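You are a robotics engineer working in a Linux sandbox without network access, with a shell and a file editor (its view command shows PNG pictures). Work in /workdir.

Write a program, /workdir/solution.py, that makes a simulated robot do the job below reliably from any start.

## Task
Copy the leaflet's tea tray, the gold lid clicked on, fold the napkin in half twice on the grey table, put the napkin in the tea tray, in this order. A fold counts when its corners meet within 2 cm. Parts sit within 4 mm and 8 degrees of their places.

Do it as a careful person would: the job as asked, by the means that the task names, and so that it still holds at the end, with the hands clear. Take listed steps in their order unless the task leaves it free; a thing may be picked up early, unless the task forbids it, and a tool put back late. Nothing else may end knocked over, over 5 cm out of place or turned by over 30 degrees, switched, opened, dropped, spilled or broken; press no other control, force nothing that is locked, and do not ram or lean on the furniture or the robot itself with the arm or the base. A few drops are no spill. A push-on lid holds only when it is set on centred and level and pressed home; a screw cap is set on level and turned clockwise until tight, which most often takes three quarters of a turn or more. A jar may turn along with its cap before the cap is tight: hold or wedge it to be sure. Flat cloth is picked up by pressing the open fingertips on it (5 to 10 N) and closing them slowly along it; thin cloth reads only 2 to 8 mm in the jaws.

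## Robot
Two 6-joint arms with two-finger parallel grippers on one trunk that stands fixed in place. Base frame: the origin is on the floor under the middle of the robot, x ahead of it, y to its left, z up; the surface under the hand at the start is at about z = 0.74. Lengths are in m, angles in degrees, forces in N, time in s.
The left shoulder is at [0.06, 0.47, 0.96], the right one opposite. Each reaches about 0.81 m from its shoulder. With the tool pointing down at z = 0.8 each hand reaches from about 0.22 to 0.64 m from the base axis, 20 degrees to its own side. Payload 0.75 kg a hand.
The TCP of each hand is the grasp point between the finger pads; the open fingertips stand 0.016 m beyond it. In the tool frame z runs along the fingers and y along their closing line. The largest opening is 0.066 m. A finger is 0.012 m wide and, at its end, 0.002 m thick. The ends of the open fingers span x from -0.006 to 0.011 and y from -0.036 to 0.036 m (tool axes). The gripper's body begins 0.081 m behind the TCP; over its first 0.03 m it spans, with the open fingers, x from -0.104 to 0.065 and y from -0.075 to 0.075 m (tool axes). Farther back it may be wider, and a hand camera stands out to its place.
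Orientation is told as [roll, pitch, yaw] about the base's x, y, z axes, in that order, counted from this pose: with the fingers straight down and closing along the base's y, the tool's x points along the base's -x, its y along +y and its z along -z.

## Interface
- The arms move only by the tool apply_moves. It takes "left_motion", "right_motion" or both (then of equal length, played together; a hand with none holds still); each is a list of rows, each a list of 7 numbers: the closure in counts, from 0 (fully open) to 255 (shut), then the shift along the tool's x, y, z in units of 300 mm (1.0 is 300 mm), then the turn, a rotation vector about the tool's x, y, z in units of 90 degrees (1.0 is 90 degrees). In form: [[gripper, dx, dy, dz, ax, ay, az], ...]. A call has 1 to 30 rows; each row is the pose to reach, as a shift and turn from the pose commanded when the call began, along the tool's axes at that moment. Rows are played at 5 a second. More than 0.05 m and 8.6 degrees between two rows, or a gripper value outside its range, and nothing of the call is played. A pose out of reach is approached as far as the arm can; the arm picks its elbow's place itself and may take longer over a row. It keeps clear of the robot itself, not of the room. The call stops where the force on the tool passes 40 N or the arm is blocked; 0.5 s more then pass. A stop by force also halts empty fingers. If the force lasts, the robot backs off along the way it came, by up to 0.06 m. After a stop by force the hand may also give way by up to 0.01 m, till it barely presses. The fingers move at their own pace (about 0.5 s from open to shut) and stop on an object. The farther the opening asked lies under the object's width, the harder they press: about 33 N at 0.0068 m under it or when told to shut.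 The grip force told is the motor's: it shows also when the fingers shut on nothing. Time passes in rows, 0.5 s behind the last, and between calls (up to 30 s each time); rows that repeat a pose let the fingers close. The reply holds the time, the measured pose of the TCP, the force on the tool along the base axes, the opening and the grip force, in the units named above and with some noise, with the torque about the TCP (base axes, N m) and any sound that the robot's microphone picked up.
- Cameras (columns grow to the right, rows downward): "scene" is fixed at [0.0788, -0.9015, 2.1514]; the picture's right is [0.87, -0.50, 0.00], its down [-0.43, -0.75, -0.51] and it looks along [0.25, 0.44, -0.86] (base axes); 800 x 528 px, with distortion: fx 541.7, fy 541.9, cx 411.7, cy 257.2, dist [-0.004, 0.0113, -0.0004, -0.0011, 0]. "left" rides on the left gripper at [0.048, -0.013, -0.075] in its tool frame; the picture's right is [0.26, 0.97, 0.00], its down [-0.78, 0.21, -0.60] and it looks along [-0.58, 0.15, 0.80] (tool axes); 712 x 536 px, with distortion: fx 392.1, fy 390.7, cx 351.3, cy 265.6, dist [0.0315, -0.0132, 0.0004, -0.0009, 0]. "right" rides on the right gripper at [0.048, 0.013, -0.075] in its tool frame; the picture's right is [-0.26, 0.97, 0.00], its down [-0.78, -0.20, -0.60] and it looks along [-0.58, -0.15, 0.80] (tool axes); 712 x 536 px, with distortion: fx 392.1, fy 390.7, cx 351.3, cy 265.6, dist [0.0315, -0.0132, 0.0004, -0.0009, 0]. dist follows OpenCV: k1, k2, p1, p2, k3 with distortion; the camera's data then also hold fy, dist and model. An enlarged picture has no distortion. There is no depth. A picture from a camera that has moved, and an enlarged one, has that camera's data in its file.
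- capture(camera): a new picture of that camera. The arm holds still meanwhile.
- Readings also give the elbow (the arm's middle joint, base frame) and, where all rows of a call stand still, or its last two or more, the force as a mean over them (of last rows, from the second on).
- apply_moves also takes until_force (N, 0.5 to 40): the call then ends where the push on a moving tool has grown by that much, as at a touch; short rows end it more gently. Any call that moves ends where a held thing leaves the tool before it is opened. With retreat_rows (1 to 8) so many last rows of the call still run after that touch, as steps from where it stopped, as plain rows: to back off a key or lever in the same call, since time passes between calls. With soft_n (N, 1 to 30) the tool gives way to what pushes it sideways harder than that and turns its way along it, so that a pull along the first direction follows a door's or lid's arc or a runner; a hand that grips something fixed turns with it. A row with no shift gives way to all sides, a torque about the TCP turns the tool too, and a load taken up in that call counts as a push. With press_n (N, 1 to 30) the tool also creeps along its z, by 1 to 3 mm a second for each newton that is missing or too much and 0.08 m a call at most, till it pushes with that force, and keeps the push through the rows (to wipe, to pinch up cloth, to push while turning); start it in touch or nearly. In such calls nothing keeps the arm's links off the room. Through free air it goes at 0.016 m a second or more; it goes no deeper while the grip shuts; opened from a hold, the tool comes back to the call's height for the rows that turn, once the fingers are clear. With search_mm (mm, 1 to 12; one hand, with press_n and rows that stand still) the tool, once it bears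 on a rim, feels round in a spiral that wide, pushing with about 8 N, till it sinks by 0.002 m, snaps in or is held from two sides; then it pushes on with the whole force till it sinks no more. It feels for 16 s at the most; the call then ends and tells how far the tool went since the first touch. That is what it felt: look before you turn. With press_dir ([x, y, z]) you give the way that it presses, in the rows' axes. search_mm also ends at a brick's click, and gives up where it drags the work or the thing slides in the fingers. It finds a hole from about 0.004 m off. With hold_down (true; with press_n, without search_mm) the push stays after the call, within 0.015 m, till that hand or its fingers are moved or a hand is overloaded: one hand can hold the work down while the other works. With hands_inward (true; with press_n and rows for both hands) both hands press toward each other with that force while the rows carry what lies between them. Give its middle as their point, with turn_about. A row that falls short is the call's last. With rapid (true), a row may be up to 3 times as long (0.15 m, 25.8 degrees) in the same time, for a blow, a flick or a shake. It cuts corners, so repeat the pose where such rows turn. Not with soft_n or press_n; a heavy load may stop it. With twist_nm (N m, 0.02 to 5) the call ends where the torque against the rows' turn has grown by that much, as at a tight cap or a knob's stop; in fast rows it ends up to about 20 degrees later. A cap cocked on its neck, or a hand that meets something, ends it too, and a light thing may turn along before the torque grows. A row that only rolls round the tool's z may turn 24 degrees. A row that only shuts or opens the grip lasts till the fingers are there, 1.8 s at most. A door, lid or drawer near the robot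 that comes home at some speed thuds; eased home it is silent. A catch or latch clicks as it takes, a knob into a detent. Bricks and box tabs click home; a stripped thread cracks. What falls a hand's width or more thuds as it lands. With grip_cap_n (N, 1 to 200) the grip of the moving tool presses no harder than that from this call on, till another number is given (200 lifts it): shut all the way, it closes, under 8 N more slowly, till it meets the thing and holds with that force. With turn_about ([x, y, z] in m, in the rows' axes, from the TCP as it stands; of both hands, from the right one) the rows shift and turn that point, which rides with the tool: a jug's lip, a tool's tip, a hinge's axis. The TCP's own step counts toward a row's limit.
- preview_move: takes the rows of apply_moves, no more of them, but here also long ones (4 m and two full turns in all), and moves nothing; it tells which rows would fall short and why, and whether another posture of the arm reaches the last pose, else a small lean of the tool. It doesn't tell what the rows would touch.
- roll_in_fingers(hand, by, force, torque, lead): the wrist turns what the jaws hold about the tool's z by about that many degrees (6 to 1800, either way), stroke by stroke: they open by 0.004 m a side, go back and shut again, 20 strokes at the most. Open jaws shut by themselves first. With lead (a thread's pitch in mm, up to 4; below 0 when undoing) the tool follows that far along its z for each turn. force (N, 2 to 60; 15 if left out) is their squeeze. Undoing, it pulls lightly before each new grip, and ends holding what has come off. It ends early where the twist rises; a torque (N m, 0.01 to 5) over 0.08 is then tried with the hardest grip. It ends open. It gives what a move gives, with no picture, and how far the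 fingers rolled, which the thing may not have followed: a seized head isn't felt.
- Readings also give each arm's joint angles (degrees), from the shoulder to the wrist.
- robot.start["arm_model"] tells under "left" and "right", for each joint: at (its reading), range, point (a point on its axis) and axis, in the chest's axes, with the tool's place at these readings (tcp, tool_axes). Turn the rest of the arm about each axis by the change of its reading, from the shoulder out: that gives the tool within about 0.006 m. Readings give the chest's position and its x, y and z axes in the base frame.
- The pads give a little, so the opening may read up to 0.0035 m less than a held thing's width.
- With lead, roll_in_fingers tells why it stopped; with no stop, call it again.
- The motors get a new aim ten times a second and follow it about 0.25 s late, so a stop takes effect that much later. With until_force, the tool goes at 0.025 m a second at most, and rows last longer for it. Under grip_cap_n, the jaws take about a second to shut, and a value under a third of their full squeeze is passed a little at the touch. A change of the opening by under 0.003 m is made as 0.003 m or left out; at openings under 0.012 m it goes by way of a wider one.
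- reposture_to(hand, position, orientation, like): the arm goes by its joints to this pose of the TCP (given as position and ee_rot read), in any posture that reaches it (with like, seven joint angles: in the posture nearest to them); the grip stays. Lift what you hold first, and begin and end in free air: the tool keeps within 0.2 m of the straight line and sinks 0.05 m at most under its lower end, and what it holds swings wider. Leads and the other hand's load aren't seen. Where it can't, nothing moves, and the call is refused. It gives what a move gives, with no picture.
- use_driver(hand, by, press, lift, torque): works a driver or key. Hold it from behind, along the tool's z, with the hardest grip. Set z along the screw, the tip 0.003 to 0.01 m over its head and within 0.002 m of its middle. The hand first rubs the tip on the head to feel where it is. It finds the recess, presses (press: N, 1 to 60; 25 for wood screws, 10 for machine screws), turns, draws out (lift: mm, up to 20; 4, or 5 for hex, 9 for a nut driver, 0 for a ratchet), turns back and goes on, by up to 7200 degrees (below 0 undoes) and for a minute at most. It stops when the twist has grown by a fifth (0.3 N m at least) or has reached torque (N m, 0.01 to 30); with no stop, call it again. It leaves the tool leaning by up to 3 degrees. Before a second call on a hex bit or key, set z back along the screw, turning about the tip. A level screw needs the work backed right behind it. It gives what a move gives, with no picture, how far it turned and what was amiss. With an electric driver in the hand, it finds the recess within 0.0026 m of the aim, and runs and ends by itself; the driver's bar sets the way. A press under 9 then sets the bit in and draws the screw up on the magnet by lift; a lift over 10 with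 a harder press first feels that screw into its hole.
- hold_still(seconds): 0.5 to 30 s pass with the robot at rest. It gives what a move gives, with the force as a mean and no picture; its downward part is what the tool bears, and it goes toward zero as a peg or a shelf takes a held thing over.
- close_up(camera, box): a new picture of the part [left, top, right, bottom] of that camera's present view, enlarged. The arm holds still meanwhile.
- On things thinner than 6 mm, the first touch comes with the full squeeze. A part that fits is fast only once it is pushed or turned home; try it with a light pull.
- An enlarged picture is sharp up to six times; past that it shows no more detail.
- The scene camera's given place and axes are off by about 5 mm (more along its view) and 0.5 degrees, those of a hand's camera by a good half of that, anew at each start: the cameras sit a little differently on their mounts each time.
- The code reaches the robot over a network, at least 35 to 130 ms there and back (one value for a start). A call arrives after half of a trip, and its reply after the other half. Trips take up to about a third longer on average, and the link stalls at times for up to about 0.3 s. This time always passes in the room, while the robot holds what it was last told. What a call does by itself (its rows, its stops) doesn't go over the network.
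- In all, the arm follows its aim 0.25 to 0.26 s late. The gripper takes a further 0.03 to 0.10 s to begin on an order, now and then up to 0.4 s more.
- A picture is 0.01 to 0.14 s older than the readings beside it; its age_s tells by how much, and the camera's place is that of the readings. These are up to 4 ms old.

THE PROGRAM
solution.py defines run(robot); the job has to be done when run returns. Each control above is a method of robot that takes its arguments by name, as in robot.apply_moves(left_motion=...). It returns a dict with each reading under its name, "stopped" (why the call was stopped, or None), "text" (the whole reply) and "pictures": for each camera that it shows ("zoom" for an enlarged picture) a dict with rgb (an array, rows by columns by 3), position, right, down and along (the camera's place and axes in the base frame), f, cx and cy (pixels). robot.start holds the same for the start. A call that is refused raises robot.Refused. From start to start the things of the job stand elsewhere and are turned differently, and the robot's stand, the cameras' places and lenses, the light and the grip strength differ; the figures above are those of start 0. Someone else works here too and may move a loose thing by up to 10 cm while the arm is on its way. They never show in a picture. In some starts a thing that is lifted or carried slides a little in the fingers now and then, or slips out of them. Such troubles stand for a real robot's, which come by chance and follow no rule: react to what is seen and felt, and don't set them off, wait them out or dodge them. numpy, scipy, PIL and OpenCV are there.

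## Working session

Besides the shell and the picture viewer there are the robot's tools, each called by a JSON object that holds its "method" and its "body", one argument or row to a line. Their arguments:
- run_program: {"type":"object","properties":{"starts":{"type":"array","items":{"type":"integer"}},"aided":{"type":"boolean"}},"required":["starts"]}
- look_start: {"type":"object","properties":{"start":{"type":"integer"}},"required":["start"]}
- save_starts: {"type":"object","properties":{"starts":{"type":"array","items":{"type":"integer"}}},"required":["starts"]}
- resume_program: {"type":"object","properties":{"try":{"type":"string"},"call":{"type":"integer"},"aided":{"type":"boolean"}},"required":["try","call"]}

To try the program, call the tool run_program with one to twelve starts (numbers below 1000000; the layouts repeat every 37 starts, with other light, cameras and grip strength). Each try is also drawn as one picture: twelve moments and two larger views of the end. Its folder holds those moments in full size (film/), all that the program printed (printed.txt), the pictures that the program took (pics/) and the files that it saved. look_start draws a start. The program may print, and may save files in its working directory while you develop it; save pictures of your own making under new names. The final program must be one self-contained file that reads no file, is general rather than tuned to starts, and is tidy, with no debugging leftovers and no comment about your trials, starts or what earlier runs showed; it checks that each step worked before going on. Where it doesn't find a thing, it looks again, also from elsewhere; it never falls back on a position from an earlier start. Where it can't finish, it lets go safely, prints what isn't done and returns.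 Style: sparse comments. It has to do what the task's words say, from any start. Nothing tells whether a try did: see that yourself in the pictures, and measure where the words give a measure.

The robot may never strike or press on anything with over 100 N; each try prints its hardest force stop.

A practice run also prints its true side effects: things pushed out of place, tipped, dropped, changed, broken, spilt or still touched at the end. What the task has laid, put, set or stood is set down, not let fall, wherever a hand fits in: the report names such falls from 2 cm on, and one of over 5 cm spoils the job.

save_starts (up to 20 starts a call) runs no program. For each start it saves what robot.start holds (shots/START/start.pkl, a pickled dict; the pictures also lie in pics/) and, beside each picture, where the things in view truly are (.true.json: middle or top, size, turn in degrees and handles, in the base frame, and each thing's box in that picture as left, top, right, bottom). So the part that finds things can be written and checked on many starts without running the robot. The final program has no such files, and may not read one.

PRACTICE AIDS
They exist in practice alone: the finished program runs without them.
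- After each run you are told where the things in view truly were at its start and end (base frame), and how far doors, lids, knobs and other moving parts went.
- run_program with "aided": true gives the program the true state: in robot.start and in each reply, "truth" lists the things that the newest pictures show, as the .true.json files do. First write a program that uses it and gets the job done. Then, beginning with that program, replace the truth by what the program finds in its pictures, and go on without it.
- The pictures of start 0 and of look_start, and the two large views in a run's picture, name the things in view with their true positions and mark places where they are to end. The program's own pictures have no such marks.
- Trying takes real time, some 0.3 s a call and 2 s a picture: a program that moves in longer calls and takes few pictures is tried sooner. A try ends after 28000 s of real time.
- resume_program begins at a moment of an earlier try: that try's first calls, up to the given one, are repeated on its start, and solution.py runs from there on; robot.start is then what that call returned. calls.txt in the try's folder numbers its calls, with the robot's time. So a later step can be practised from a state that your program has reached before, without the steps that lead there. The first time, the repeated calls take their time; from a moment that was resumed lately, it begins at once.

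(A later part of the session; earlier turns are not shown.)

```bash
cd /workdir; cat src/d_job.py
```

```text
PARTS_AREA = (0.2, 0.0), (0.84, 0.66)


def clearance(points, things):
    """The least distance from points to the things, taken as cylinders."""
    least = 1.0
    for thing in things:
        offsets = points - thing.place
        z = offsets @ thing.axis
        out = np.sqrt(np.maximum((offsets ** 2).sum(-1) - z ** 2, 0)) - thing.kind.radius
        up = np.maximum(z - thing.kind.height, -z)
        least = min(least, np.where((out > 0) & (up > 0), np.hypot(out, up), np.maximum(out, up)).min())
    return least


class Held:
    """A part in the fingers, with its pose in the tool frame."""

    def __init__(self, kind, local):
        self.kind, self.local = kind, local

    def seen_from(self, tool):
        fit = Fit(*compose(tool, self.local))
        fit.kind = self.kind
        return fit

    def tool_for(self, place, axis, axes):
        """The tool's pose, as near the given axes as can be, that stands the part on a place."""
        axes = swing(axes @ self.local[1][:, 2], axis) @ axes
        return place - axes @ self.local[0], axes


class Bench:
    """The two arms and what they know of the table."""

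    def __init__(self, robot):
        readings = dict(robot.start)
        self.left, self.right = self.arms = [Arm(robot, readings, side) for side in ("left", "right")]
        self.tray = Thing(None)
        self.loose, self.placed, self.landmarks = [], [], [self.tray]

    def calibrate(self):
        calibrate(self.arms, self.landmarks)

    def doubt(self, arm):
        """How far the tilt of the arm's camera may be off."""
        count = sum(1 if thing.kind else 3 for thing in self.landmarks for look in thing.looks if look[0] is arm)
        return 0.05 if count < 8 else 0.02

    def obstacles(self, but=None):
        return [thing for thing in self.loose + self.placed if thing is not but]

    def free(self, pose):
        """Whether the open hand at that pose keeps off the things, the tray and the robot's own body."""
        points = pose[0] + hand_points(FULL_OPENING) @ pose[1].T
        over_tray = np.all(abs((points - self.tray.place) @ self.tray.axes[:, :2]) < TRAY_HALF + 0.01, 1)
        return clearance(points, self.obstacles()) > 0.01 and np.all(points[over_tray, 2] > TABLE_Z + TRAY_HEIGHT + 0.01) and points[:, 0].min() > 0.165

    def route(self, arm, goal, margin=0.014):
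        """The lowest way to a pose, up, across and down, that keeps the hand and its load off everything."""
        start, points = arm.pose(), hand_points(FULL_OPENING if arm.held is None else arm.read("opening"))
        if arm.held:
            points = np.vstack([points, arm.held.local[0] + body_points(arm.held.kind) @ arm.held.local[1].T])
        across = np.cross(unit(at(goal[0] - start[0], 0)), UP)
        middle = turn(turn_vector(goal[1] @ start[1].T) / 2) @ start[1]
        for lift in np.arange(0, 0.2, 0.015):
            for aside in (0, 0.05, -0.05, 0.1, -0.1):
                lows = [TABLE_Z + TRAY_HEIGHT * (p[1] < -0.1) + 0.012 - (points @ axes.T)[:, 2].min() + lift for p, axes in (start, goal)]
                ends = [(at(p, max(p[2], *lows)), axes) for p, axes in (start, goal)]
                stops = [ends[0]] + [((ends[0][0] + ends[1][0]) / 2 + aside * across, middle)] * bool(aside) + [ends[1]]
                poses = arm.line(stops[1:], 0.02, stops[0])
                if all(arm.reaches(*pose) and pose[0][0] > 0.23 for pose in poses):
                    if clearance(np.vstack([p + points @ axes.T for p, axes in poses[1:-1] or poses]), self.obstacles()) > margin:
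                        return stops[int(norm(ends[0][0] - start[0]) < 0.002):] + [goal] * bool(norm(ends[1][0] - goal[0]) > 1e-6)
        return None

    def travel(self, arm, goal):
        stops = self.route(arm, goal) or self.route(arm, goal, 0.002)
        if stops is None:
            stops = [(at(arm.pose()[0], max(arm.pose()[0][2], 0.95)), arm.pose()[1]), self.rest_pose(arm, 0.97),
                     (at(goal[0], max(goal[0][2], 0.95)), goal[1]), goal]
        reply = arm.move(*stops)
        self.check_hold(arm)
        if reply["stopped"]:
            raise Trouble(f"the {arm.side} arm was stopped on its way: {reply['stopped']}")

    def check_hold(self, arm):
        if arm.held and arm.read("opening") < arm.held.kind.width * 0.6 - 0.004:
            name, arm.held = arm.held.kind.name, None
            raise Trouble(f"the {name} slipped out")

    @staticmethod
    def rest_pose(arm, z=0.95):
        return np.array([0.42, 0.33 * arm.outward, z]), hand_axes(-20 * arm.outward)

    def park(self, arm):
        if arm.pose()[0][1] * arm.outward < 0.25:
            self.travel(arm, self.rest_pose(arm))

    @staticmethod
    def view_pose(arm, point, distance, swivel=0):
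        """A pose from which the point shows clear of the fingers, from as straight above as the arm can."""
        ray = unit(np.array([0.002, 0, 0.06]) - arm.camera[0])
        for lean in range(-18, 50, 4):
            axes = hand_axes(arm.bearing(point) + swivel, lean)
            place = point - axes @ (arm.camera[0] + distance * ray)
            if arm.reaches(place, axes, 0.01) and place[0] > 0.24:
                return place, axes
        return None

    def notice(self, view, low, high):
        """Enters the loose parts that a picture shows within an area."""
        doubt = self.doubt(view.arm)
        wanted = list(PARTS)
        for thing in self.placed + [view.arm.held] * bool(view.arm.held):
            wanted.remove(thing.kind)
        seen = []
        for fit in view.find_parts(dict.fromkeys(wanted), low, high, doubt, self.placed):
            if any(norm((fit.place - thing.place)[:2]) < 0.035 for thing in self.placed):
                continue
            same = [thing for thing in self.loose if thing.kind is fit.kind and thing not in seen]
            same.sort(key=lambda thing: norm((thing.place - fit.place)[:2]))
            known = same and any(look[0] is view.arm for look in same[0].looks)
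            if same and norm((same[0].place - fit.place)[:2]) < (0.004 + 1.6 * doubt * norm(fit.place - view.eye) + 0.015 * (not known)):
                thing = same[0]
            else:
                if same and len(same) + sum(thing.kind is fit.kind for thing in seen) >= wanted.count(fit.kind):
                    self.loose.remove(same[0])
                thing = Thing(fit.kind)
                self.loose.append(thing)
                self.landmarks.append(thing)
            thing.seen(view, fit)
            seen.append(thing)
        self.calibrate()
        return seen

    def search(self, arm, low, high, found, distance=0.36):
        """Looks over an area, from the pose that shows most that is unseen, till found() or all is seen."""
        cells = np.array([(x, y, TABLE_Z + 0.02) for x in np.arange(low[0], high[0], 0.025) for y in np.arange(low[1], high[1], 0.025)])
        need = np.ones(len(cells))
        poses = [self.view_pose(arm, cell, distance, swivel) for cell in cells[::11] for swivel in (-35, 0, 35)]
        poses = [pose for pose in poses if pose]
        steep = [unit(compose(pose, arm.camera)[0] - cells)[:, 2] for pose in poses]
        shown = [(arm.margins(pose, cells) > 0.03) * np.clip(3 * sine - 1.6, 0, 0.9) for pose, sine in zip(poses, steep)]
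        for _ in range(10):
            if found() or not poses:
                break
            gains = np.array(shown) @ need
            best = int(np.argmax(gains))
            if gains[best] < 4:
                break
            need *= 1 - shown.pop(best)
            self.travel(arm, poses.pop(best))
            self.notice(arm.look(), low, high)
        return found()

    def find_tray(self):
        arm = self.right
        for point in ((0.45, -0.38), (0.5, -0.28), (0.5, -0.5), (0.38, -0.2), (0.58, -0.4)):
            self.travel(arm, self.view_pose(arm, at(point, TABLE_Z), 0.38))
            view = arm.look()
            fit = view.find_tray(self.doubt(arm))
            if fit and fit.share > 0.6 and fit.count > 200:
                self.tray.seen(view, fit)
                self.calibrate()
                break
        else:
            raise Trouble("the tray was not found")
        for offset, distance, swivel in (((0.08, -0.06), 0.22, -30), ((0.08, 0.09), 0.2, 25)):
            pose = self.view_pose(arm, self.tray.place + self.tray.axes @ at(offset, TRAY_HEIGHT), distance, swivel)
            if pose:
                self.travel(arm, pose)
                self.see_tray(arm.look(), 2)

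    def see_tray(self, view, slack=1.0):
        things = self.obstacles() + ([view.arm.held.seen_from(view.tool)] if view.arm.held else [])
        mark = self.tray.axes.T @ (view.tool[0] - self.tray.place) * [1, 1, 0]

        def edges(place, axes, eye):
            return tray_edges(place - axes @ mark, axes, eye)

        spread = np.array([0.003, 0.003, 0.002, 0.008, 0.008, 0.01]) * slack
        fit = view.fit(edges, self.tray.place + self.tray.axes @ mark, self.tray.axes, spread, things, TRAY_TINT)
        fit.place = fit.place - fit.axes @ mark
        if fit.share < 0.45 or fit.count < 30:
            return None
        if fit.count > 100:
            self.tray.seen(view, fit)
            self.calibrate()
        return fit

    @staticmethod
    def grasp_pose(kind, place, heading, lean):
        axes = hand_axes(heading, lean)
        return place + max(kind.grasp, 0.003 + 0.006 * abs(np.sin(np.radians(lean)))) * UP - axes @ PINCH, axes

    def grasp_costs(self, arm, kind, place, lean, opening, things):
        """For each heading at which the hand can hold the part at that place: (cost, heading)."""
        points, costs = hand_points(opening), []
        for swivel in range(-120, 121, 10):
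            tool, axes = self.grasp_pose(kind, place, arm.bearing(place) + swivel, lean)
            if arm.reaches(tool, axes, 0.008) and arm.reaches(tool + 0.04 * UP, axes, 0.004):
                hand = tool + points @ axes.T
                room = clearance(np.vstack([hand, hand + 0.025 * UP, hand - 0.03 * axes[:, 2]]), things)
                if room > 0.001 and hand[points[:, 2] < 0, 2].min() > TABLE_Z + 0.008:
                    tight = max(0.016 - room, 0) / 0.003
                    straight = max(0.45 - inverse(arm.side, tool, axes)[4], 0) / 0.1
                    stretch = max(arm.span(tool, axes) - 0.57, 0) / 0.015
                    costs.append((tight ** 2 + straight ** 2 + stretch ** 2 + (swivel / 60) ** 2, arm.bearing(place) + swivel))
        return costs

    def plan(self, arm, thing, goals):
        """The lean and headings with which the arm takes the part and sets it on one of the goals (place, cost)."""
        kind, things, best = thing.kind, self.obstacles(thing), None
        for lean in (0, 5, 10, 15, 20, 25, 30, 35, 40, 45, 50):
            if best and best[0] < (lean / 14) ** 2:
                break
            takes = self.grasp_costs(arm, kind, thing.place, lean, min(kind.width + 0.02, FULL_OPENING), things)
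            for place, cost in goals if takes else ():
                near = [other for other in things if norm((other.place - place)[:2]) > 0.01]
                for put, heading in self.grasp_costs(arm, kind, place, lean, kind.width + 0.006, near):
                    total = (lean / 14) ** 2 + min(takes)[0] + cost + put
                    if best is None or total < best[0]:
                        best = total, lean, min(takes)[1], place, heading
        return best and best[1:]

    def spots(self, arm, thing):
        """Free places between the arms where a part can wait for the other hand, with their costs."""
        other, spots = self.arms[arm is self.left], []
        for x in (0.36, 0.39, 0.42, 0.46):
            for y in (-0.06, -0.03, 0.0, 0.03):
                place = np.array([x, y, TABLE_Z])
                room = clearance(place[None] + 0.005 * UP, self.obstacles(thing))
                inside = self.napkin_depth(place)
                if room > 0.07 and abs(inside) > 0.035:
                    stretch = max(norm((place - other.shoulder)[:2]) - 0.55, 0) / 0.025
                    spots.append((place + 0.0015 * (inside > 0) * UP, stretch ** 2 + max(0.13 - room, 0) * 30))
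        return spots

    def napkin_depth(self, place):
        corners = self.napkin
        return min(cross(unit(b - a), place[:2] - a) for a, b in zip(corners, np.roll(corners, -1, 0)))

    def see_held(self, view, slack=1.0):
        held = view.arm.held
        guess = held.seen_from(view.tool)
        fit = view.fit_part(held.kind, guess.place, guess.axis, np.array([0.002, 0.002, 0.002, 0.04, 0.04, 0]) * slack)
        if fit.share < 0.5 and slack < 2:
            return self.see_held(view, 3)
        if fit.share > 0.4:
            held.local = relative(view.tool, (fit.place, fit.axes))
        LOG(f"   held {held.kind.name} share {fit.share:.2f} n {fit.count} at {np.round(held.local[0] * 1000, 1)} tilt {np.round(np.degrees(fit.axis[:2]), 1)}")
        return fit.share > 0.4

    def take(self, arm, thing, goals):
        """Picks the part up, and returns the goal and the hand's axes for setting it down."""
        kind = thing.kind
        arm.open_to(FULL_OPENING)
        for _ in range(4):
            plan = self.plan(arm, thing, goals)
            if not plan:
                raise Trouble(f"the {arm.side} hand cannot get at the {kind.name}")
            lean, heading, goal, goal_heading = plan
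            tool, axes = self.grasp_pose(kind, thing.place, heading, lean)
            back = max(kind.height - kind.grasp + 0.022, 0.04)
            above = back * UP - 0.03 * at(axes[:, 2], 0) - 0.012 * axes[:, 0]
            self.travel(arm, arm.drawn_in(tool + above, axes))
            arm.resync()
            view = arm.look()
            expected = thing.place
            seen = self.notice(view, expected[:2] - 0.13, expected[:2] + 0.13)
            same = [other for other in seen if other.kind is kind and (other is thing or thing not in self.loose)]
            if not same:
                self.loose = [other for other in self.loose if other is not thing]
                raise Trouble(f"the {kind.name} is not where it was")
            thing = same[0]
            LOG(f"  take {kind.name} {arm.side} lean {lean} heading {heading:.0f} off {np.round((thing.last_seen()[0] - expected) * 1000, 1)}")
            if norm((thing.place - expected)[:2]) < 0.012:
                break
        else:
            raise Trouble(f"the {kind.name} does not stay put")
        place = thing.last_seen()[0]
        tool, axes = self.grasp_pose(kind, place, heading, lean)
        arm.open_to(kind.width + 0.02)
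        over = tool + (kind.height - kind.grasp + 0.005) * UP
        arm.move((over, axes), step=0.015)
        arm.settle(over, axes, 0.0015, 2)
        arm.move((tool, axes), step=0.012)
        arm.settle(tool, axes, 0.0012, 2)
        LOG(f"   miss {np.round(axes.T @ (arm.pose()[0] - tool) * 1000, 1)}")
        local = relative(arm.pose(), (place, np.eye(3)))
        arm.set_opening(0)
        self.loose.remove(thing)
        LOG(f"   opening {arm.read('opening')} force {arm.read('finger_force')}")
        if abs(arm.read("opening") + 0.0015 - kind.width) > 0.005:
            arm.set_opening(kind.width + 0.02)
            arm.move((tool + above, axes), step=0.015)
            raise Trouble(f"the grasp missed the {kind.name}")
        arm.held = Held(kind, (local[0] - [0, (local[0] + local[1][:, 2] * kind.grasp)[1], 0], local[1]))
        arm.move((tool + 0.015 * UP, axes), step=0.01)
        self.check_hold(arm)
        return goal, hand_axes(goal_heading, lean)

    def let_go(self, arm, extra):
        """Opens a little, and lifts the hand clear of the part."""
        kind, (place, axes) = arm.held.kind, arm.pose()
        arm.relax()
        arm.set_opening(kind.width + extra)
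        arm.held = None
        arm.move((place + (kind.height - kind.grasp + 0.008) * UP, axes), step=0.012)
        arm.open_to(FULL_OPENING)
        arm.move((place + max(kind.height - kind.grasp + 0.03, 0.045) * UP - 0.03 * at(axes[:, 2], 0) - 0.012 * axes[:, 0], axes))
        arm.resync()

    def set_down(self, arm, place, axes):
        held = arm.held
        tool, axes = held.tool_for(place, UP, axes)
        self.travel(arm, (tool + 0.016 * UP, axes))
        self.see_held(arm.look())
        tool, axes = held.tool_for(place, UP, axes)
        arm.move((tool + 0.006 * UP, axes), (tool - 0.005 * UP, axes), step=0.004)
        self.check_hold(arm)
        LOG(f"   set down {np.round((arm.pose()[0] - tool) * 1000, 1)} F {arm.read('wrist_force')}")
        thing = Thing(held.kind)
        thing.place = at(held.seen_from(arm.pose()).place, TABLE_Z)
        self.let_go(arm, 0.014)
        self.loose.append(thing)
        self.landmarks.append(thing)
        self.notice(arm.look(), place[:2] - 0.05, place[:2] + 0.05)

    def seat(self, arm, seat, drop, axes):
        """Sets the held part into its seat, given in the tray's frame, which it enters by drop."""
        held, tray = arm.held, (self.tray.place, self.tray.axes)
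        tool, axes = held.tool_for(tray[0] + tray[1] @ seat, UP, axes)
        self.travel(arm, (tool + (drop + 0.014) * UP, axes))
        for gap in (0.005, 0.003, 0.003):
            view = arm.look()
            self.see_held(view)
            fit = self.see_tray(view)
            LOG(f"   tray {fit and (round(fit.share, 2), fit.count, np.round((fit.place + fit.axes @ seat - tray[0] - tray[1] @ seat) * 1000, 1))}")
            if fit:
                local = relative(view.tool, (fit.place, fit.axes))
                tray = compose(arm.pose(), local)
            tool, axes = held.tool_for(tray[0] + tray[1] @ seat, UP, axes)
            miss = held.seen_from(arm.pose()).place - tray[0] - tray[1] @ seat
            LOG(f"   over seat {np.round(miss * 1000, 1)}")
            if gap < 0.005 and norm(miss[:2]) < 0.001:
                break
            arm.settle(tool + (drop + gap) * UP, axes, 0.0006)
            self.check_hold(arm)
        arm.move((tool - 0.004 * UP, axes), step=0.003)
        self.check_hold(arm)
        LOG(f"   seated {np.round((arm.pose()[0] - tool) * 1000, 1)} F {arm.read('wrist_force')}")
        if arm.pose()[0][2] - tool[2] > drop / 2:
            reply = arm.feel([[arm.grip] + [0] * 6] * 3, press_n=10, search_mm=4, press_dir=(axes.T @ -UP).tolist())
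            LOG(f"   searched {np.round((arm.pose()[0] - tool) * 1000, 1)} {reply['stopped']} | {reply['text'][-300:]}")
        if held.kind is GOLD_LID:
            reply = arm.feel([[arm.grip] + [0] * 6] * 10, press_n=26, press_dir=(axes.T @ -UP).tolist())
            LOG(f"   pressed {np.round((arm.pose()[0] - tool) * 1000, 1)} {reply['stopped']} | {reply['text'][-300:]}")
        self.let_go(arm, 0.008)
        thing = Thing(held.kind, TABLE_Z + seat[2])
        thing.place = self.tray.place + self.tray.axes @ seat
        self.placed.append(thing)
        view = arm.look()
        fit = view.fit_part(held.kind, tray[0] + tray[1] @ seat, UP, [0.002, 0.002, 0.003, 0.05, 0.05, 0], self.obstacles(thing) if held.kind in (CUP, POT, CADDY) else ())
        tray = self.see_tray(view)
        if tray:
            top = tray.axes.T @ (fit.place + fit.axes @ thing.mark - tray.place) - thing.mark
            LOG(f"   after share {fit.share:.2f} off {np.round((top - seat) * 1000, 1)} tilt {np.round(np.degrees(tray.axes.T @ fit.axis)[:2], 1)}")
            thing.seat = at(top, seat[2])
        else:
            thing.seat = seat
        return thing

    def install(self, kind, seat, drop):
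        for _ in range(6):
            try:
                def found():
                    return [thing for thing in self.loose if thing.kind is kind]
                if not found() and not self.search(self.left, *PARTS_AREA, found):
                    raise Trouble(f"the {kind.name} was not found")
                thing = min(found(), key=lambda thing: thing.place[1])
                goals = [(self.tray.place + self.tray.axes @ seat, 0)]
                if norm((thing.place - self.right.shoulder)[:2]) < 0.64 and self.plan(self.right, thing, goals):
                    self.park(self.left)
                    return self.seat(self.right, seat, drop, self.take(self.right, thing, goals)[1])
                self.park(self.right)
                self.set_down(self.left, *self.take(self.left, thing, self.spots(self.left, thing)))
            except Trouble as trouble:
                print(trouble)
        raise Trouble(f"the {kind.name} is not in its place")

    def lay_tray(self):
        floor = TRAY_HEIGHT - SOCKET_DEPTH
        cup = self.install(CUP, at(SOCKETS[0], floor), SOCKET_DEPTH)
        self.install(CUP, at(SOCKETS[1], floor), SOCKET_DEPTH)
        self.install(STRAINER, cup.seat + 0.028 * UP, 0.026)
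        pot = self.install(POT, at(SOCKETS[2], floor), SOCKET_DEPTH)
        caddy = self.install(CADDY, at(SOCKETS[3], floor), SOCKET_DEPTH)
        self.install(POT_LID, pot.seat + 0.068 * UP, 0.007)
        self.install(GOLD_LID, caddy.seat + 0.056 * UP, 0.011)

    def begin(self):
        for arm in self.arms:
            arm.resync()
        self.find_tray()
        self.search(self.left, *PARTS_AREA, lambda: len(self.loose) == len(PARTS) and self.doubt(self.left) < 0.03)
```

```bash
cd /workdir; cat src/b_see.py; cat dev/rec.py; cat dev/mk.sh dev/g.sh
```

```text
class Kind:
    """A round part. In mm: its profile (radius, height), its rings (radius, height, dip toward the eye) and the height
    of the fingertips on it. Then the limits of its top's looks, as View.looks gives them."""

    def __init__(self, name, profile, rings, grasp, looks):
        self.name, self.looks = name, np.array(looks)
        self.radii, self.heights = np.array(profile).T / 1000
        self.rings = np.array(rings) / 1000
        self.height, self.radius = self.heights[-1], self.radii.max()
        self.grasp = grasp / 1000
        self.width = 2 * self.radius_at(self.grasp + np.arange(0, 0.012, 0.001)).max()

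    def radius_at(self, heights):
        return np.interp(heights, self.heights, self.radii)

    def depth(self, place, axis, points):
        """How deep points lie in the part; below 0 outside it."""
        offsets = points - place
        z = offsets @ axis
        r = np.sqrt(np.maximum((offsets ** 2).sum(-1) - z ** 2, 0))
        return np.minimum(self.radius_at(z) - r, np.minimum(z, self.height - z))

    def hides(self, place, axis, points, eye, margin):
        rays = unit(eye - points)
        nearest = ((place + axis * self.height / 2 - points) * rays).sum(-1)
        steps = np.clip(nearest[:, None] + np.linspace(-0.045, 0.045, 46), 0.001, norm(eye - points)[:, None])
        return self.depth(place, axis, points[:, None] + steps[..., None] * rays[:, None]).max(1) > -margin

    def edges(self, place, axes, eye):
        axis = axes[:, 2]
        height = (eye - place) @ axis
        out = eye - place - height * axis
        u = unit(out)
        v = np.cross(axis, u)
        a = np.linspace(0, 2 * np.pi, 48, endpoint=False)[:, None]
        points = [r * (np.cos(a) * u + np.sin(a) * v) + (z - sag * np.cos(a)) * axis for r, z, sag in self.rings]
        tangents = [np.cos(a) * v - np.sin(a) * u] * len(points)
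        z = np.arange(0.003, self.height - 0.003, 0.0002)
        r, slope = self.radius_at(z), (self.radius_at(z + 0.002) - self.radius_at(z - 0.002)) / 0.004
        cosine = np.clip((r + slope * (height - z)) / (norm(out) + 1e-9), -1, 1)
        run = np.cumsum(np.hypot(r * np.gradient(np.arccos(cosine)), 0.0002 * norm(unit(eye - place) @ axes[:, :2]))) // 0.003
        keep = (np.diff(run, prepend=0) > 0) & (abs(cosine) < 1) & (abs(slope) < 0.42)
        z, r, slope, cosine = (x[keep, None] for x in (z, r, slope, cosine))
        for side in (1, -1):
            outward = cosine * u + side * np.sqrt(1 - cosine ** 2) * v
            points.append(r * outward + z * axis)
            tangents.append(axis + slope * outward)
        points, tangents = place + np.vstack(points), np.vstack(tangents)
        seen = ~self.hides(place, axis, points, eye, -0.0007)
        return points[seen], tangents[seen]


CUP = Kind("cup", [(20, 0), (21, 1), (21.5, 12), (23.3, 20), (26.6, 31), (27, 40), (26.9, 53), (26, 54)],
           [(27, 53.5, 0), (23.8, 53.6, 0.1), (21.1, 0.7, -0.4)],
           34, [(-0.35, 0), (-0.35, -0.06), (-1.3, 0.1), (-2.2, -0.5)])
POT = Kind("honey pot", [(20, 0), (20.9, 1), (21.2, 12), (22.7, 18), (25.8, 32), (25.1, 45), (19.5, 63), (20.7, 74), (20.3, 75)],
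           [(20.9, 74.3, 0.1), (17.8, 74.7, 0.6), (20.5, 0.7, -0.4)],
           31, [(0.01, 0.15), (-0.17, -0.01), (-1.2, 0.45), (-2.2, -0.5)])
CADDY = Kind("caddy", [(25, 0), (25, 56), (23.3, 56.1), (23.3, 66), (22.5, 67)],
             [(23, 66, -0.6), (20.4, 67.2, 0.3), (24.9, 56, 0.3), (24.9, 0.4, -0.4)],
             38, [(0.15, 0.4), (-0.45, -0.18), (-1.7, -0.6), (-2.2, 0)])
GOLD_LID = Kind("gold lid", [(26, 0), (25.9, 15), (25, 16)],
                [(25, 15.8, 0), (25.8, 0.2, 0.2)],
                7.5, [(-0.05, 0.4), (-1.2, -0.2), (-0.6, 0.9), (-0.5, 0.2)])
POT_LID = Kind("pot lid", [(14, 0), (14, 6.9), (22.5, 7), (22.5, 9.5), (7.1, 12.5), (7.5, 19), (7.9, 26), (5, 29)],
               [(22.8, 8.4, 0.5)],
               16, [(-0.1, 0.12), (-0.1, 0.09), (0.14, 0.9), (-0.55, 0.15)])
STRAINER = Kind("strainer", [(16.5, 0), (22.5, 25.9), (28.5, 26), (28.5, 29)],
                [(28.4, 28.9, 0), (21.6, 29, 0), (16, 0.3, -0.3)],
                21, [(-0.04, 0.12), (-0.045, 0.09), (-0.85, 0.2), (-1.15, 0.05)])
PARTS = [CUP, CUP, STRAINER, POT, CADDY, POT_LID, GOLD_LID]

TABLE_Z, TRAY_HEIGHT, SOCKET_DEPTH = 0.74, 0.018, 0.012
TRAY_TINT = np.array([0.7, 0.6, -0.5])
TRAY_HALF = np.array([0.16, 0.15])
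BASIN = np.array([[-0.153, -0.143], [0.066, 0.143]])
SOCKETS = np.array([[0.113, 0.105, 0.0225], [0.113, 0.035, 0.0225], [0.113, -0.035, 0.0225], [0.113, -0.105, 0.026]])


def box_corners(low, high):
    return np.array([[low[0], low[1]], [high[0], low[1]], [high[0], high[1]], [low[0], high[1]]])


def tray_edges(place, axes, eye):
    """The tray's outline, basin and sockets, each running with the bright wood on its left."""
    eye = axes.T @ (eye - place)
    points, tangents = [], []
    for corners, outer in ((box_corners(-TRAY_HALF, TRAY_HALF), True), (box_corners(*BASIN)[::-1], False)):
        for a, b in zip(corners, np.roll(corners, -1, 0)):
            side_shows = outer and cross(b - a, eye[:2] - a) < 0
            line = a + np.linspace(0.02, 0.98, 56)[:, None] * (b - a)
            points.append(np.c_[line, np.full(56, 0 if side_shows else TRAY_HEIGHT)])
            tangents.append(np.tile(at(unit(b - a), 0), (56, 1)))
    a = np.linspace(0, 2 * np.pi, 40, endpoint=False)
    for x, y, r in SOCKETS:
        points.append(np.c_[x + r * np.cos(a), y + r * np.sin(a), 0 * a + TRAY_HEIGHT])
        tangents.append(np.c_[np.sin(a), -np.cos(a), 0 * a])
    return place + np.vstack(points) @ axes.T, np.vstack(tangents) @ axes.T


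def finger_edges(opening):
    """The fingers' outline in the tool frame, running with the finger on its right."""
    tip_back, tip_front = np.array([-1.23, -0.1, 15]), np.array([8.55, -0.1, 15])
    lines = [(tip_back, tip_front, 8, 0.15, 0.85), ([8.55, 2.27, 15], [15.73, 17.03, -20], 20, 0.04, 0.75),
             ([-17.39, 4.37, -30], tip_back, 24, 0, 0.96)]
    points, tangents = [], []
    for side in (1, -1):
        for a, b, count, begin, end in lines:
            a, b = ((np.array(p) / 1000 + [0, opening / 2, 0]) * [1, side, 1] for p in (a, b))
            points.append(a + np.linspace(begin, end, count)[:, None] * (b - a))
            tangents.append(np.tile(unit(b - a) * side, (count, 1)))
    return np.vstack(points), np.vstack(tangents)


class Fit:
    """Where a model's edges lie in a picture, and what share of them was found there."""

    def __init__(self, place, axes, share=0.0, count=0, in_view=0.0):
        self.place, self.axes, self.share, self.count, self.in_view = place, axes, share, count, in_view
        self.axis = axes[:, 2]


class View:
    """A picture of a hand's camera, without its distortion, placed by the arm's calibration."""

    FINGER = np.array([[-1.2, -0.1, 15], [8.6, -0.1, 15], [8.6, 2.3, 15], [14.5, 14.5, -14], [21, 29, -40], [5, 45, -60],
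                       [-28.2, 7.4, -60]]) / 1000

    def __init__(self, picture, arm):
        self.arm, self.joints, self.opening = arm, arm.joints(), arm.read("opening")
        self.f, self.centre = picture["f"], np.array([picture["cx"], picture["cy"]])
        lens = np.array([[self.f, 0, picture["cx"]], [0, self.f, picture["cy"]], [0, 0, 1]])
        given = lens * [[1, 1, 1], [1, picture.get("fy", self.f) / self.f, 1], [1, 1, 1]]
        size = picture["rgb"].shape[1::-1]
        maps = cv2.initUndistortRectifyMap(given, np.array(picture.get("dist", [0] * 5), float), None, lens, size, cv2.CV_32FC1)
        rgb = cv2.remap(picture["rgb"], *maps, cv2.INTER_CUBIC, borderMode=cv2.BORDER_REPLICATE)
        self.rgb = cv2.GaussianBlur(rgb.astype(np.float32), (0, 0), 0.8)
        self.update()

    def update(self):
        self.tool = forward(self.arm.side, self.joints + self.arm.bias)
        self.eye, self.axes = compose(self.tool, self.arm.camera)
        hidden = np.zeros(self.rgb.shape[:2], np.uint8)
        for side in (1, -1):
            corners = (self.FINGER + [0, self.opening / 2, 0]) * [1, side, 1]
            cv2.fillPoly(hidden, [np.round(self.project(self.tool[0] + corners @ self.tool[1].T)).astype(np.int32)], 1)
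        self.clear = cv2.dilate(hidden, np.ones((9, 9), np.uint8)) == 0
        self.clear[:3] = self.clear[-3:] = self.clear[:, :3] = self.clear[:, -3:] = False

    def project(self, points):
        local = (points - self.eye) @ self.axes
        return np.clip(local[..., :2] / np.maximum(local[..., 2:], 0.003) * self.f + self.centre, -9000, 9000)

    def sample(self, pixels):
        flat = pixels.reshape(len(pixels), -1, 2).astype(np.float32)
        return cv2.remap(self.rgb, flat, None, cv2.INTER_LINEAR, borderMode=cv2.BORDER_REPLICATE).reshape(*pixels.shape[:-1], 3)

    def shows(self, pixels):
        spots = np.clip(np.round(pixels).astype(int), 0, np.array(self.clear.shape[::-1]) - 1)
        return self.clear[spots[..., 1], spots[..., 0]]

    def unhidden(self, points, things, margin=0.002):
        seen = self.shows(self.project(points))
        for thing in things:
            if seen.any():
                seen[seen] = ~thing.kind.hides(thing.place, thing.axis, points[seen], self.eye, margin)
        return seen

    def steps_across(self, pixels, normals, reach, tint):
        """Edge strength (0 to 1) at half-pixel steps along the normals, and each peak's exact offset."""
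        offsets = np.arange(-2 * reach - 3, 2 * reach + 4) / 2
        spots = pixels[:, None] + offsets[:, None] * normals[:, None]
        along = normals[:, None, ::-1] * [1, -1]
        before, after = self.sample(spots - 1.5 * along), self.sample(spots + 1.5 * along)
        colours = (before + after + self.sample(spots)) / 3
        change = colours[:, 4:] - colours[:, :-4]
        size = norm(change) if tint is None else np.maximum(change @ tint, 0)
        left, middle, right = size[:, :-2], size[:, 1:-1], size[:, 2:]
        peak = (middle >= left) & (middle > right) & self.shows(spots[:, 3:-3])
        contrast = np.maximum(middle - 0.8 * norm(after - before)[:, 3:-3], 0) / (colours[:, 3:-3].mean(2) + 60)
        exact = offsets[3:-3] + 0.25 * (left - right) / np.minimum(left - 2 * middle + right, -1e-6)
        return peak * contrast ** 2 / (contrast ** 2 + 0.045 ** 2), exact

    def fit(self, edges, place, axes, spread, things=(), tint=None, pivot=0.0):
        """Lays a model's edges on the picture's: a random search within the spread (3 shifts, 3 turns), then least squares."""
        spread, change = np.array(spread, float), np.zeros(6)
        middle = place + pivot * axes[:, 2]
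        draws = np.random.default_rng(0).normal(size=(2500, 6)) * spread
        draws[0] = 0
        for scale in (1, 0.5, 0.25, 0.1, 0, 0, 0, 0):
            rotation = turn(change[3:])
            fit = Fit(middle + change[:3] + rotation @ (place - middle), rotation @ axes)
            points, tangents = edges(fit.place, fit.axes, self.eye)
            seen = self.unhidden(points, things)
            if seen.sum() < 12:
                return fit
            points, tangents = points[seen], tangents[seen]
            pixels = self.project(points)
            normals = unit(self.project(points + 1e-4 * tangents) - pixels)[:, ::-1] * [1, -1]
            moves = [*np.eye(3), *(np.cross(e, points - middle - change[:3]) for e in np.eye(3))]
            slopes = np.array([((self.project(points + 1e-5 * m) - pixels) * normals).sum(1) for m in moves]).T / 1e-5
            if scale:
                shifts = (scale * draws @ slopes.T).astype(np.float32)
                reach = int(min(2.5 * shifts.std(0).max(), 90)) + 3
                strength = self.steps_across(pixels, normals, reach, tint)[0]
                slack = max(0.22 * shifts.std(), 0.7)
                soft = strength.copy()
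                for k in range(1, int(4 * slack) + 1):
                    near = strength * np.exp(-(k / 2 / slack) ** 2 / 2)
                    soft[:, k:] = np.maximum(soft[:, k:], near[:, :-k])
                    soft[:, :-k] = np.maximum(soft[:, :-k], near[:, k:])
                soft[:, [0, -1]] = 0
                scores = soft[np.arange(len(points)), np.clip(np.round(2 * (shifts + reach)).astype(int), 0, 4 * reach)].mean(1)
                change += scale * draws[np.argmax(scores - 0.006 * (((change + scale * draws) / (spread + 1e-9)) ** 2).sum(1))]
            else:
                strength, exact = self.steps_across(pixels, normals, 3, tint)
                best = np.arange(len(points)), np.argmax(strength * np.exp(-(np.arange(-6, 7) / 5) ** 2), 1)
                strength, misses = strength[best], np.clip(exact[best], -4, 4)
                weights = 0.5 * strength / (1 + (misses / 0.8) ** 2)
                prior = np.diag(1 / (spread + 1e-6) ** 2)
                change += np.linalg.solve(slopes.T * weights @ slopes + prior, slopes.T @ (weights * misses) - prior @ change)
        fit.share, fit.count, fit.in_view = np.mean(strength * np.exp(-(misses / 1.5) ** 2)), len(points), seen.mean()
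        return fit

    def fit_part(self, kind, place, axis, spread, things=()):
        return self.fit(kind.edges, place, axes_about(axis), spread, things, pivot=kind.rings[0][1])

    def fit_tray(self, place, axes, spread, things=()):
        return self.fit(tray_edges, place, axes, spread, things, TRAY_TINT)

    def fit_camera(self):
        """The camera's pose in the tool frame, from where the open fingers lie in the picture."""
        points, tangents = finger_edges(self.opening)
        self.clear[3:-3, 3:-3] = True
        fit = self.fit(lambda place, axes, eye: (place + points @ axes.T, tangents @ axes.T), *self.tool,
                       [0.003] * 3 + [0.004] * 3, tint=np.full(3, 0.6), pivot=-0.075)
        return relative((fit.place, fit.axes), (self.eye, self.axes)), fit.share

    def from_above(self, z, low, high, cell):
        """The picture laid on a level plane: the plane's points, their colours and which of them show."""
        x, y = np.meshgrid(np.arange(low[0], high[0], cell), np.arange(low[1], high[1], cell))
        points = np.dstack([x, y, np.full_like(x, z)])
        pixels = self.project(points)
        return points, self.sample(pixels), self.shows(pixels)

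    def likely_places(self, outlines, z, low, high, cell, blur, count):
        """Where on a level plane the picture's edges best follow one of the outlines (points and tangents about 0)."""
        border = max(abs(points).max() for points, _ in outlines) + cell
        points, colours, shown = self.from_above(z, np.subtract(low, border), np.add(high, border), cell)
        gy, gx = np.gradient(np.log(colours + 40), axis=(0, 1))
        energy = (gx ** 2 + gy ** 2).sum(2) + 0.025 ** 2
        fields = [cv2.GaussianBlur(f / energy * shown, (0, 0), blur / cell) for f in ((gy ** 2 - gx ** 2).sum(2), -2 * (gx * gy).sum(2))]
        half, scores = int(border / cell) + 1, []
        for outline, tangents in outlines:
            columns, rows = (np.round(outline[:, :2] / cell).astype(int) + half).T
            angles, score = 2 * np.arctan2(tangents[:, 1], tangents[:, 0]), 0
            for field, weights in zip(fields, (np.cos(angles), np.sin(angles))):
                kernel = np.zeros((2 * half + 1, 2 * half + 1), np.float32)
                np.add.at(kernel, (rows, columns), weights / len(outline))
                score = score + cv2.filter2D(field.astype(np.float32), -1, kernel, borderType=cv2.BORDER_CONSTANT)
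            scores.append(score * np.all((points[..., :2] >= low) & (points[..., :2] <= high), 2))
        best = np.max(scores, 0)
        peaks = np.argwhere((best > 0.08) & (best >= cv2.dilate(best, np.ones((13, 13), np.uint8))))
        peaks = sorted(map(tuple, peaks), key=lambda peak: -best[peak])[:count]
        return [(points[peak], np.argmax([score[peak] for score in scores])) for peak in peaks]

    def likely_parts(self, kind, low, high, count):
        a = np.linspace(0, 2 * np.pi, 120, endpoint=False)
        radius, height, _ = kind.rings[0]
        rings = [(np.c_[np.cos(a), np.sin(a)] * radius * scale, np.c_[-np.sin(a), np.cos(a)]) for scale in (0.88, 0.94, 1, 1.06)]
        return [p - height * UP for p, _ in self.likely_places(rings, TABLE_Z + height, low, high, 0.0015, 0.001, count)]

    def note_grey(self):
        """Keeps the table's colour, as this camera shows it."""
        _, colours, shown = self.from_above(TABLE_Z, (0.31, -0.42), (0.66, 0.52), 0.004)
        colours = colours[shown & (np.ptp(colours, axis=2) < 0.3 * colours.max(2)) & (colours.min(2) > 60)]
        if len(colours) > 900:
            self.arm.greys.append(np.median(colours, 0))
            self.arm.grey = np.median(self.arm.greys, 0)

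    def colours_on(self, fit, radii, height):
        a, r = (g.ravel()[:, None] for g in np.meshgrid(np.linspace(0, 6.1, 30), radii))
        pixels = self.project(fit.place + r * (np.cos(a) * fit.axes[:, 0] + np.sin(a) * fit.axes[:, 1]) + height * fit.axis)
        pixels = pixels[self.shows(pixels)]
        return self.sample(pixels) if len(pixels) else np.zeros((1, 3))

    def looks(self, kind, fit):
        """The top's log red/green, blue/green and brightness against the table, and its darkest tenth against its rim."""
        radius, height, _ = kind.rings[0]
        top, rim = self.colours_on(fit, radius * np.linspace(0.15, 0.7, 5), height), self.colours_on(fit, [radius - 0.0014], height)
        red, green, blue = np.log((np.median(top, 0) + 5) / (self.arm.grey + 5))
        return np.array([red - green, blue - green, green, np.log((np.percentile(top.mean(1), 10) + 5) / (np.median(rim.mean(1)) + 5))])

    def resembles(self, kind, fit):
        looks = self.looks(kind, fit)
        return bool(np.all((looks > kind.looks[:, 0]) & (looks < kind.looks[:, 1])))

    def find_parts(self, kinds, low, high, doubt, things=()):
        """The upright parts within an area, best first; doubt is how far the camera's tilt may be off."""
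        found = []
        for kind in kinds:
            for place in self.likely_parts(kind, low, high, 3 + int(9 * norm(np.subtract(high, low)))):
                if self.resembles_roughly(kind, place):
                    depth = 0.003 + 0.7 * doubt * norm(place - self.eye)
                    fit = self.fit_part(kind, place, UP, [0.004, 0.004, depth, doubt, doubt, 0], things)
                    fit.kind, fit.score = kind, fit.share + 0.0008 * fit.count - 0.02 * ((fit.place[2] - TABLE_Z) / depth) ** 2
                    if fit.share > 0.48 and fit.score > 0.55 and fit.in_view > 0.55 and self.resembles(kind, fit):
                        found.append(fit)
        kept = []
        for fit in sorted(found, key=lambda fit: -fit.score):
            top = fit.place + fit.kind.rings[0][1] * fit.axis
            if all(norm(np.cross(unit(top - self.eye), other.place + other.kind.rings[0][1] * other.axis - self.eye)) > 0.025 for other in kept):
                kept.append(fit)
        return kept

    def resembles_roughly(self, kind, place):
        looks = self.looks(kind, Fit(place, np.eye(3)))[:2]
        return np.all((looks > kind.looks[:2, 0] - 0.1) & (looks < kind.looks[:2, 1] + 0.1))

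    def find_tray(self, doubt):
        yaws = np.radians(np.arange(-24, 25, 6))
        outlines = [tray_edges(np.zeros(3), about_z(yaw), UP) for yaw in yaws]
        spread = [0.008, 0.008, 0.3 * doubt, doubt, doubt, 0.04]
        fits = [self.fit_tray(at(place, TABLE_Z), about_z(yaws[i]), spread)
                for place, i in self.likely_places(outlines, TABLE_Z + TRAY_HEIGHT, (0.3, -0.7), (0.7, 0), 0.003, 0.005, 5)]
        return max(fits, key=lambda fit: (fit.share - 0.4) * fit.count, default=None)


class Thing:
    """A part or the tray at one resting place, with every look that the hands have had at it there."""

    def __init__(self, kind, z=TABLE_Z):
        self.kind, self.z, self.looks = kind, z, []
        self.mark = np.array([0, 0, kind.rings[0][1] if kind else TRAY_HEIGHT])
        self.place, self.axes, self.axis = np.zeros(3), np.eye(3), UP

    def seen(self, view, fit):
        self.looks.append((view.arm, view.joints, relative(view.tool, (fit.place + fit.axes @ self.mark, fit.axes))))
        self.place, self.axes, self.axis = fit.place, fit.axes, fit.axis

    def last_seen(self):
        """Its pose by the last look alone: right for that hand, near where it looked from."""
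        arm, joints, local = self.looks[-1]
        place, axes = compose(forward(arm.side, joints + arm.bias), local)
        return place - (axes @ self.mark if self.kind is None else self.mark), axes


def calibrate(arms, things):
    """Finds the joints' offsets with which all looks at each thing agree and put it level at its known height."""
    things = [thing for thing in things if thing.looks]
    for sweep in range(4):
        size = 12 + 3 * len(things)
        normal, pull = np.diag([1 / BIAS_SPREAD ** 2] * 12 + [1e-3] * (size - 12)), np.zeros(size)
        pull[:12] = -np.concatenate([arm.bias for arm in arms]) / BIAS_SPREAD ** 2
        for k, thing in enumerate(things):
            yaw = np.arctan2(thing.axes[1, 0], thing.axes[0, 0])
            for arm, joints, local in thing.looks:
                tool = forward(arm.side, joints + arm.bias)
                (place, axes), (eye, _) = compose(tool, local), compose(tool, arm.camera)
                points, pivots = joint_axes(arm.side, joints + arm.bias)
                slopes, first = np.zeros((6, size)), 6 * arms.index(arm)
                slopes[:, first:first + 6] = np.c_[np.cross(pivots, place - points), pivots].T
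                slopes[[0, 1, 5], 12 + 3 * k + np.arange(3)] = -1
                miss = np.r_[place - at(thing.place, thing.z + thing.mark[2]), turn_vector(axes @ about_z(-yaw))]
                distance, ray = norm(place - eye), unit(place - eye)
                across = 0.001 + 0.005 * distance
                weights = np.zeros((6, 6))
                weights[:3, :3] = np.linalg.inv(across ** 2 * np.eye(3) + np.outer(ray, ray) * (0.05 * distance ** 2) ** 2 * bool(thing.kind))
                weights[3:, 3:] = np.eye(3) / 0.007 ** 2 * (thing.kind is None)
                weights /= 1 + (miss @ weights @ miss / 12 if sweep else 0)
                normal += slopes.T @ weights @ slopes
                pull -= slopes.T @ weights @ miss
        change = np.linalg.solve(normal, pull)
        for i, arm in enumerate(arms):
            arm.bias = arm.bias + change[6 * i:6 * i + 6]
        for thing, (x, y, yaw) in zip(things, change[12:].reshape(-1, 3)):
            thing.place, thing.axis = at(thing.place[:2] + [x, y], thing.z), UP
            thing.axes = about_z(np.arctan2(thing.axes[1, 0], thing.axes[0, 0]) + yaw)


import pickle, traceback
def LOG(*a): print(*a)
class Recorder:
    def __init__(s,robot):
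        s.r=robot; s.start=robot.start; s.Refused=robot.Refused; s.last=dict(robot.start); s.log=[]; s.truth=robot.start.get('truth'); s.n=0; s.bench=None
        s.add('start',{},robot.start)
    def add(s,name,kw,r):
        d=dict(r); d['pictures']={c:dict(p,rgb=cv2.imencode('.png',p['rgb'])[1].tobytes()) for c,p in (r.get('pictures') or {}).items()}
        if s.bench: d['arms']={a.side:(a.bias.copy(),a.camera,a.grey,a.held and (a.held.kind.name,a.held.local)) for a in s.bench.arms}
        d['n']=s.n
        s.log.append((name,kw,d,{k:v for k,v in s.last.items() if k not in('pictures','text','truth','arm_model')}))
    def __getattr__(s,name):
        def f(**kw):
            s.n+=1
            r=getattr(s.r,name)(**kw); s.add(name,kw,r)
            if 'left_position' in r: s.last=r
            if r.get('truth'): s.truth=r['truth']
            if r.get('stopped'): LOG('   call',s.n,'STOPPED',r['stopped'])
            for x in r.get('text','').split('\n'):
                if 'out of reach' in x or 'leant' in x: LOG('   call',s.n,'SHORT',x)
            for k in r:
                if 'sound' in k or 'heard' in k: LOG('   call',s.n,k,r[k])
            return r
        return f
    def mark(s,tag,data): s.log.append(('mark',tag,{'data':data},{}))
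    def save(s): pickle.dump(s.log,open('log.pkl','wb'))
def run(robot):
    global LOG
    rec=Recorder(robot); out=open('log.txt','w')
    def LOG(*a): print('[%d %.0f]'%(rec.n,rec.last['time']),*a,file=out,flush=True)
    try: main(rec)
    except Exception: LOG(traceback.format_exc()); print(traceback.format_exc()[-600:])
    finally: rec.save()
#!/bin/bash
cd /workdir; cat src/[a-e]_*.py dev/rec.py dev/util.py dev/$1.py > solution.py; python -c "import ast;ast.parse(open('solution.py').read())"
#!/bin/bash
# g.sh run regex
for d in /workdir/runs/$1_start*; do echo "== ${d##*start} $(grep -h VARIANT $d/log.txt | sed 's/.*VARIANT//')"; grep -E "$2" $d/log.txt | sed -E 's/ open [0-9.]+ top 0\./ ^/; s/^\[[0-9]+ [0-9]+\] +//; s/GAPS //; s/, /,/g; s/\.0\b//g' | cut -c1-${3:-110}; done
```

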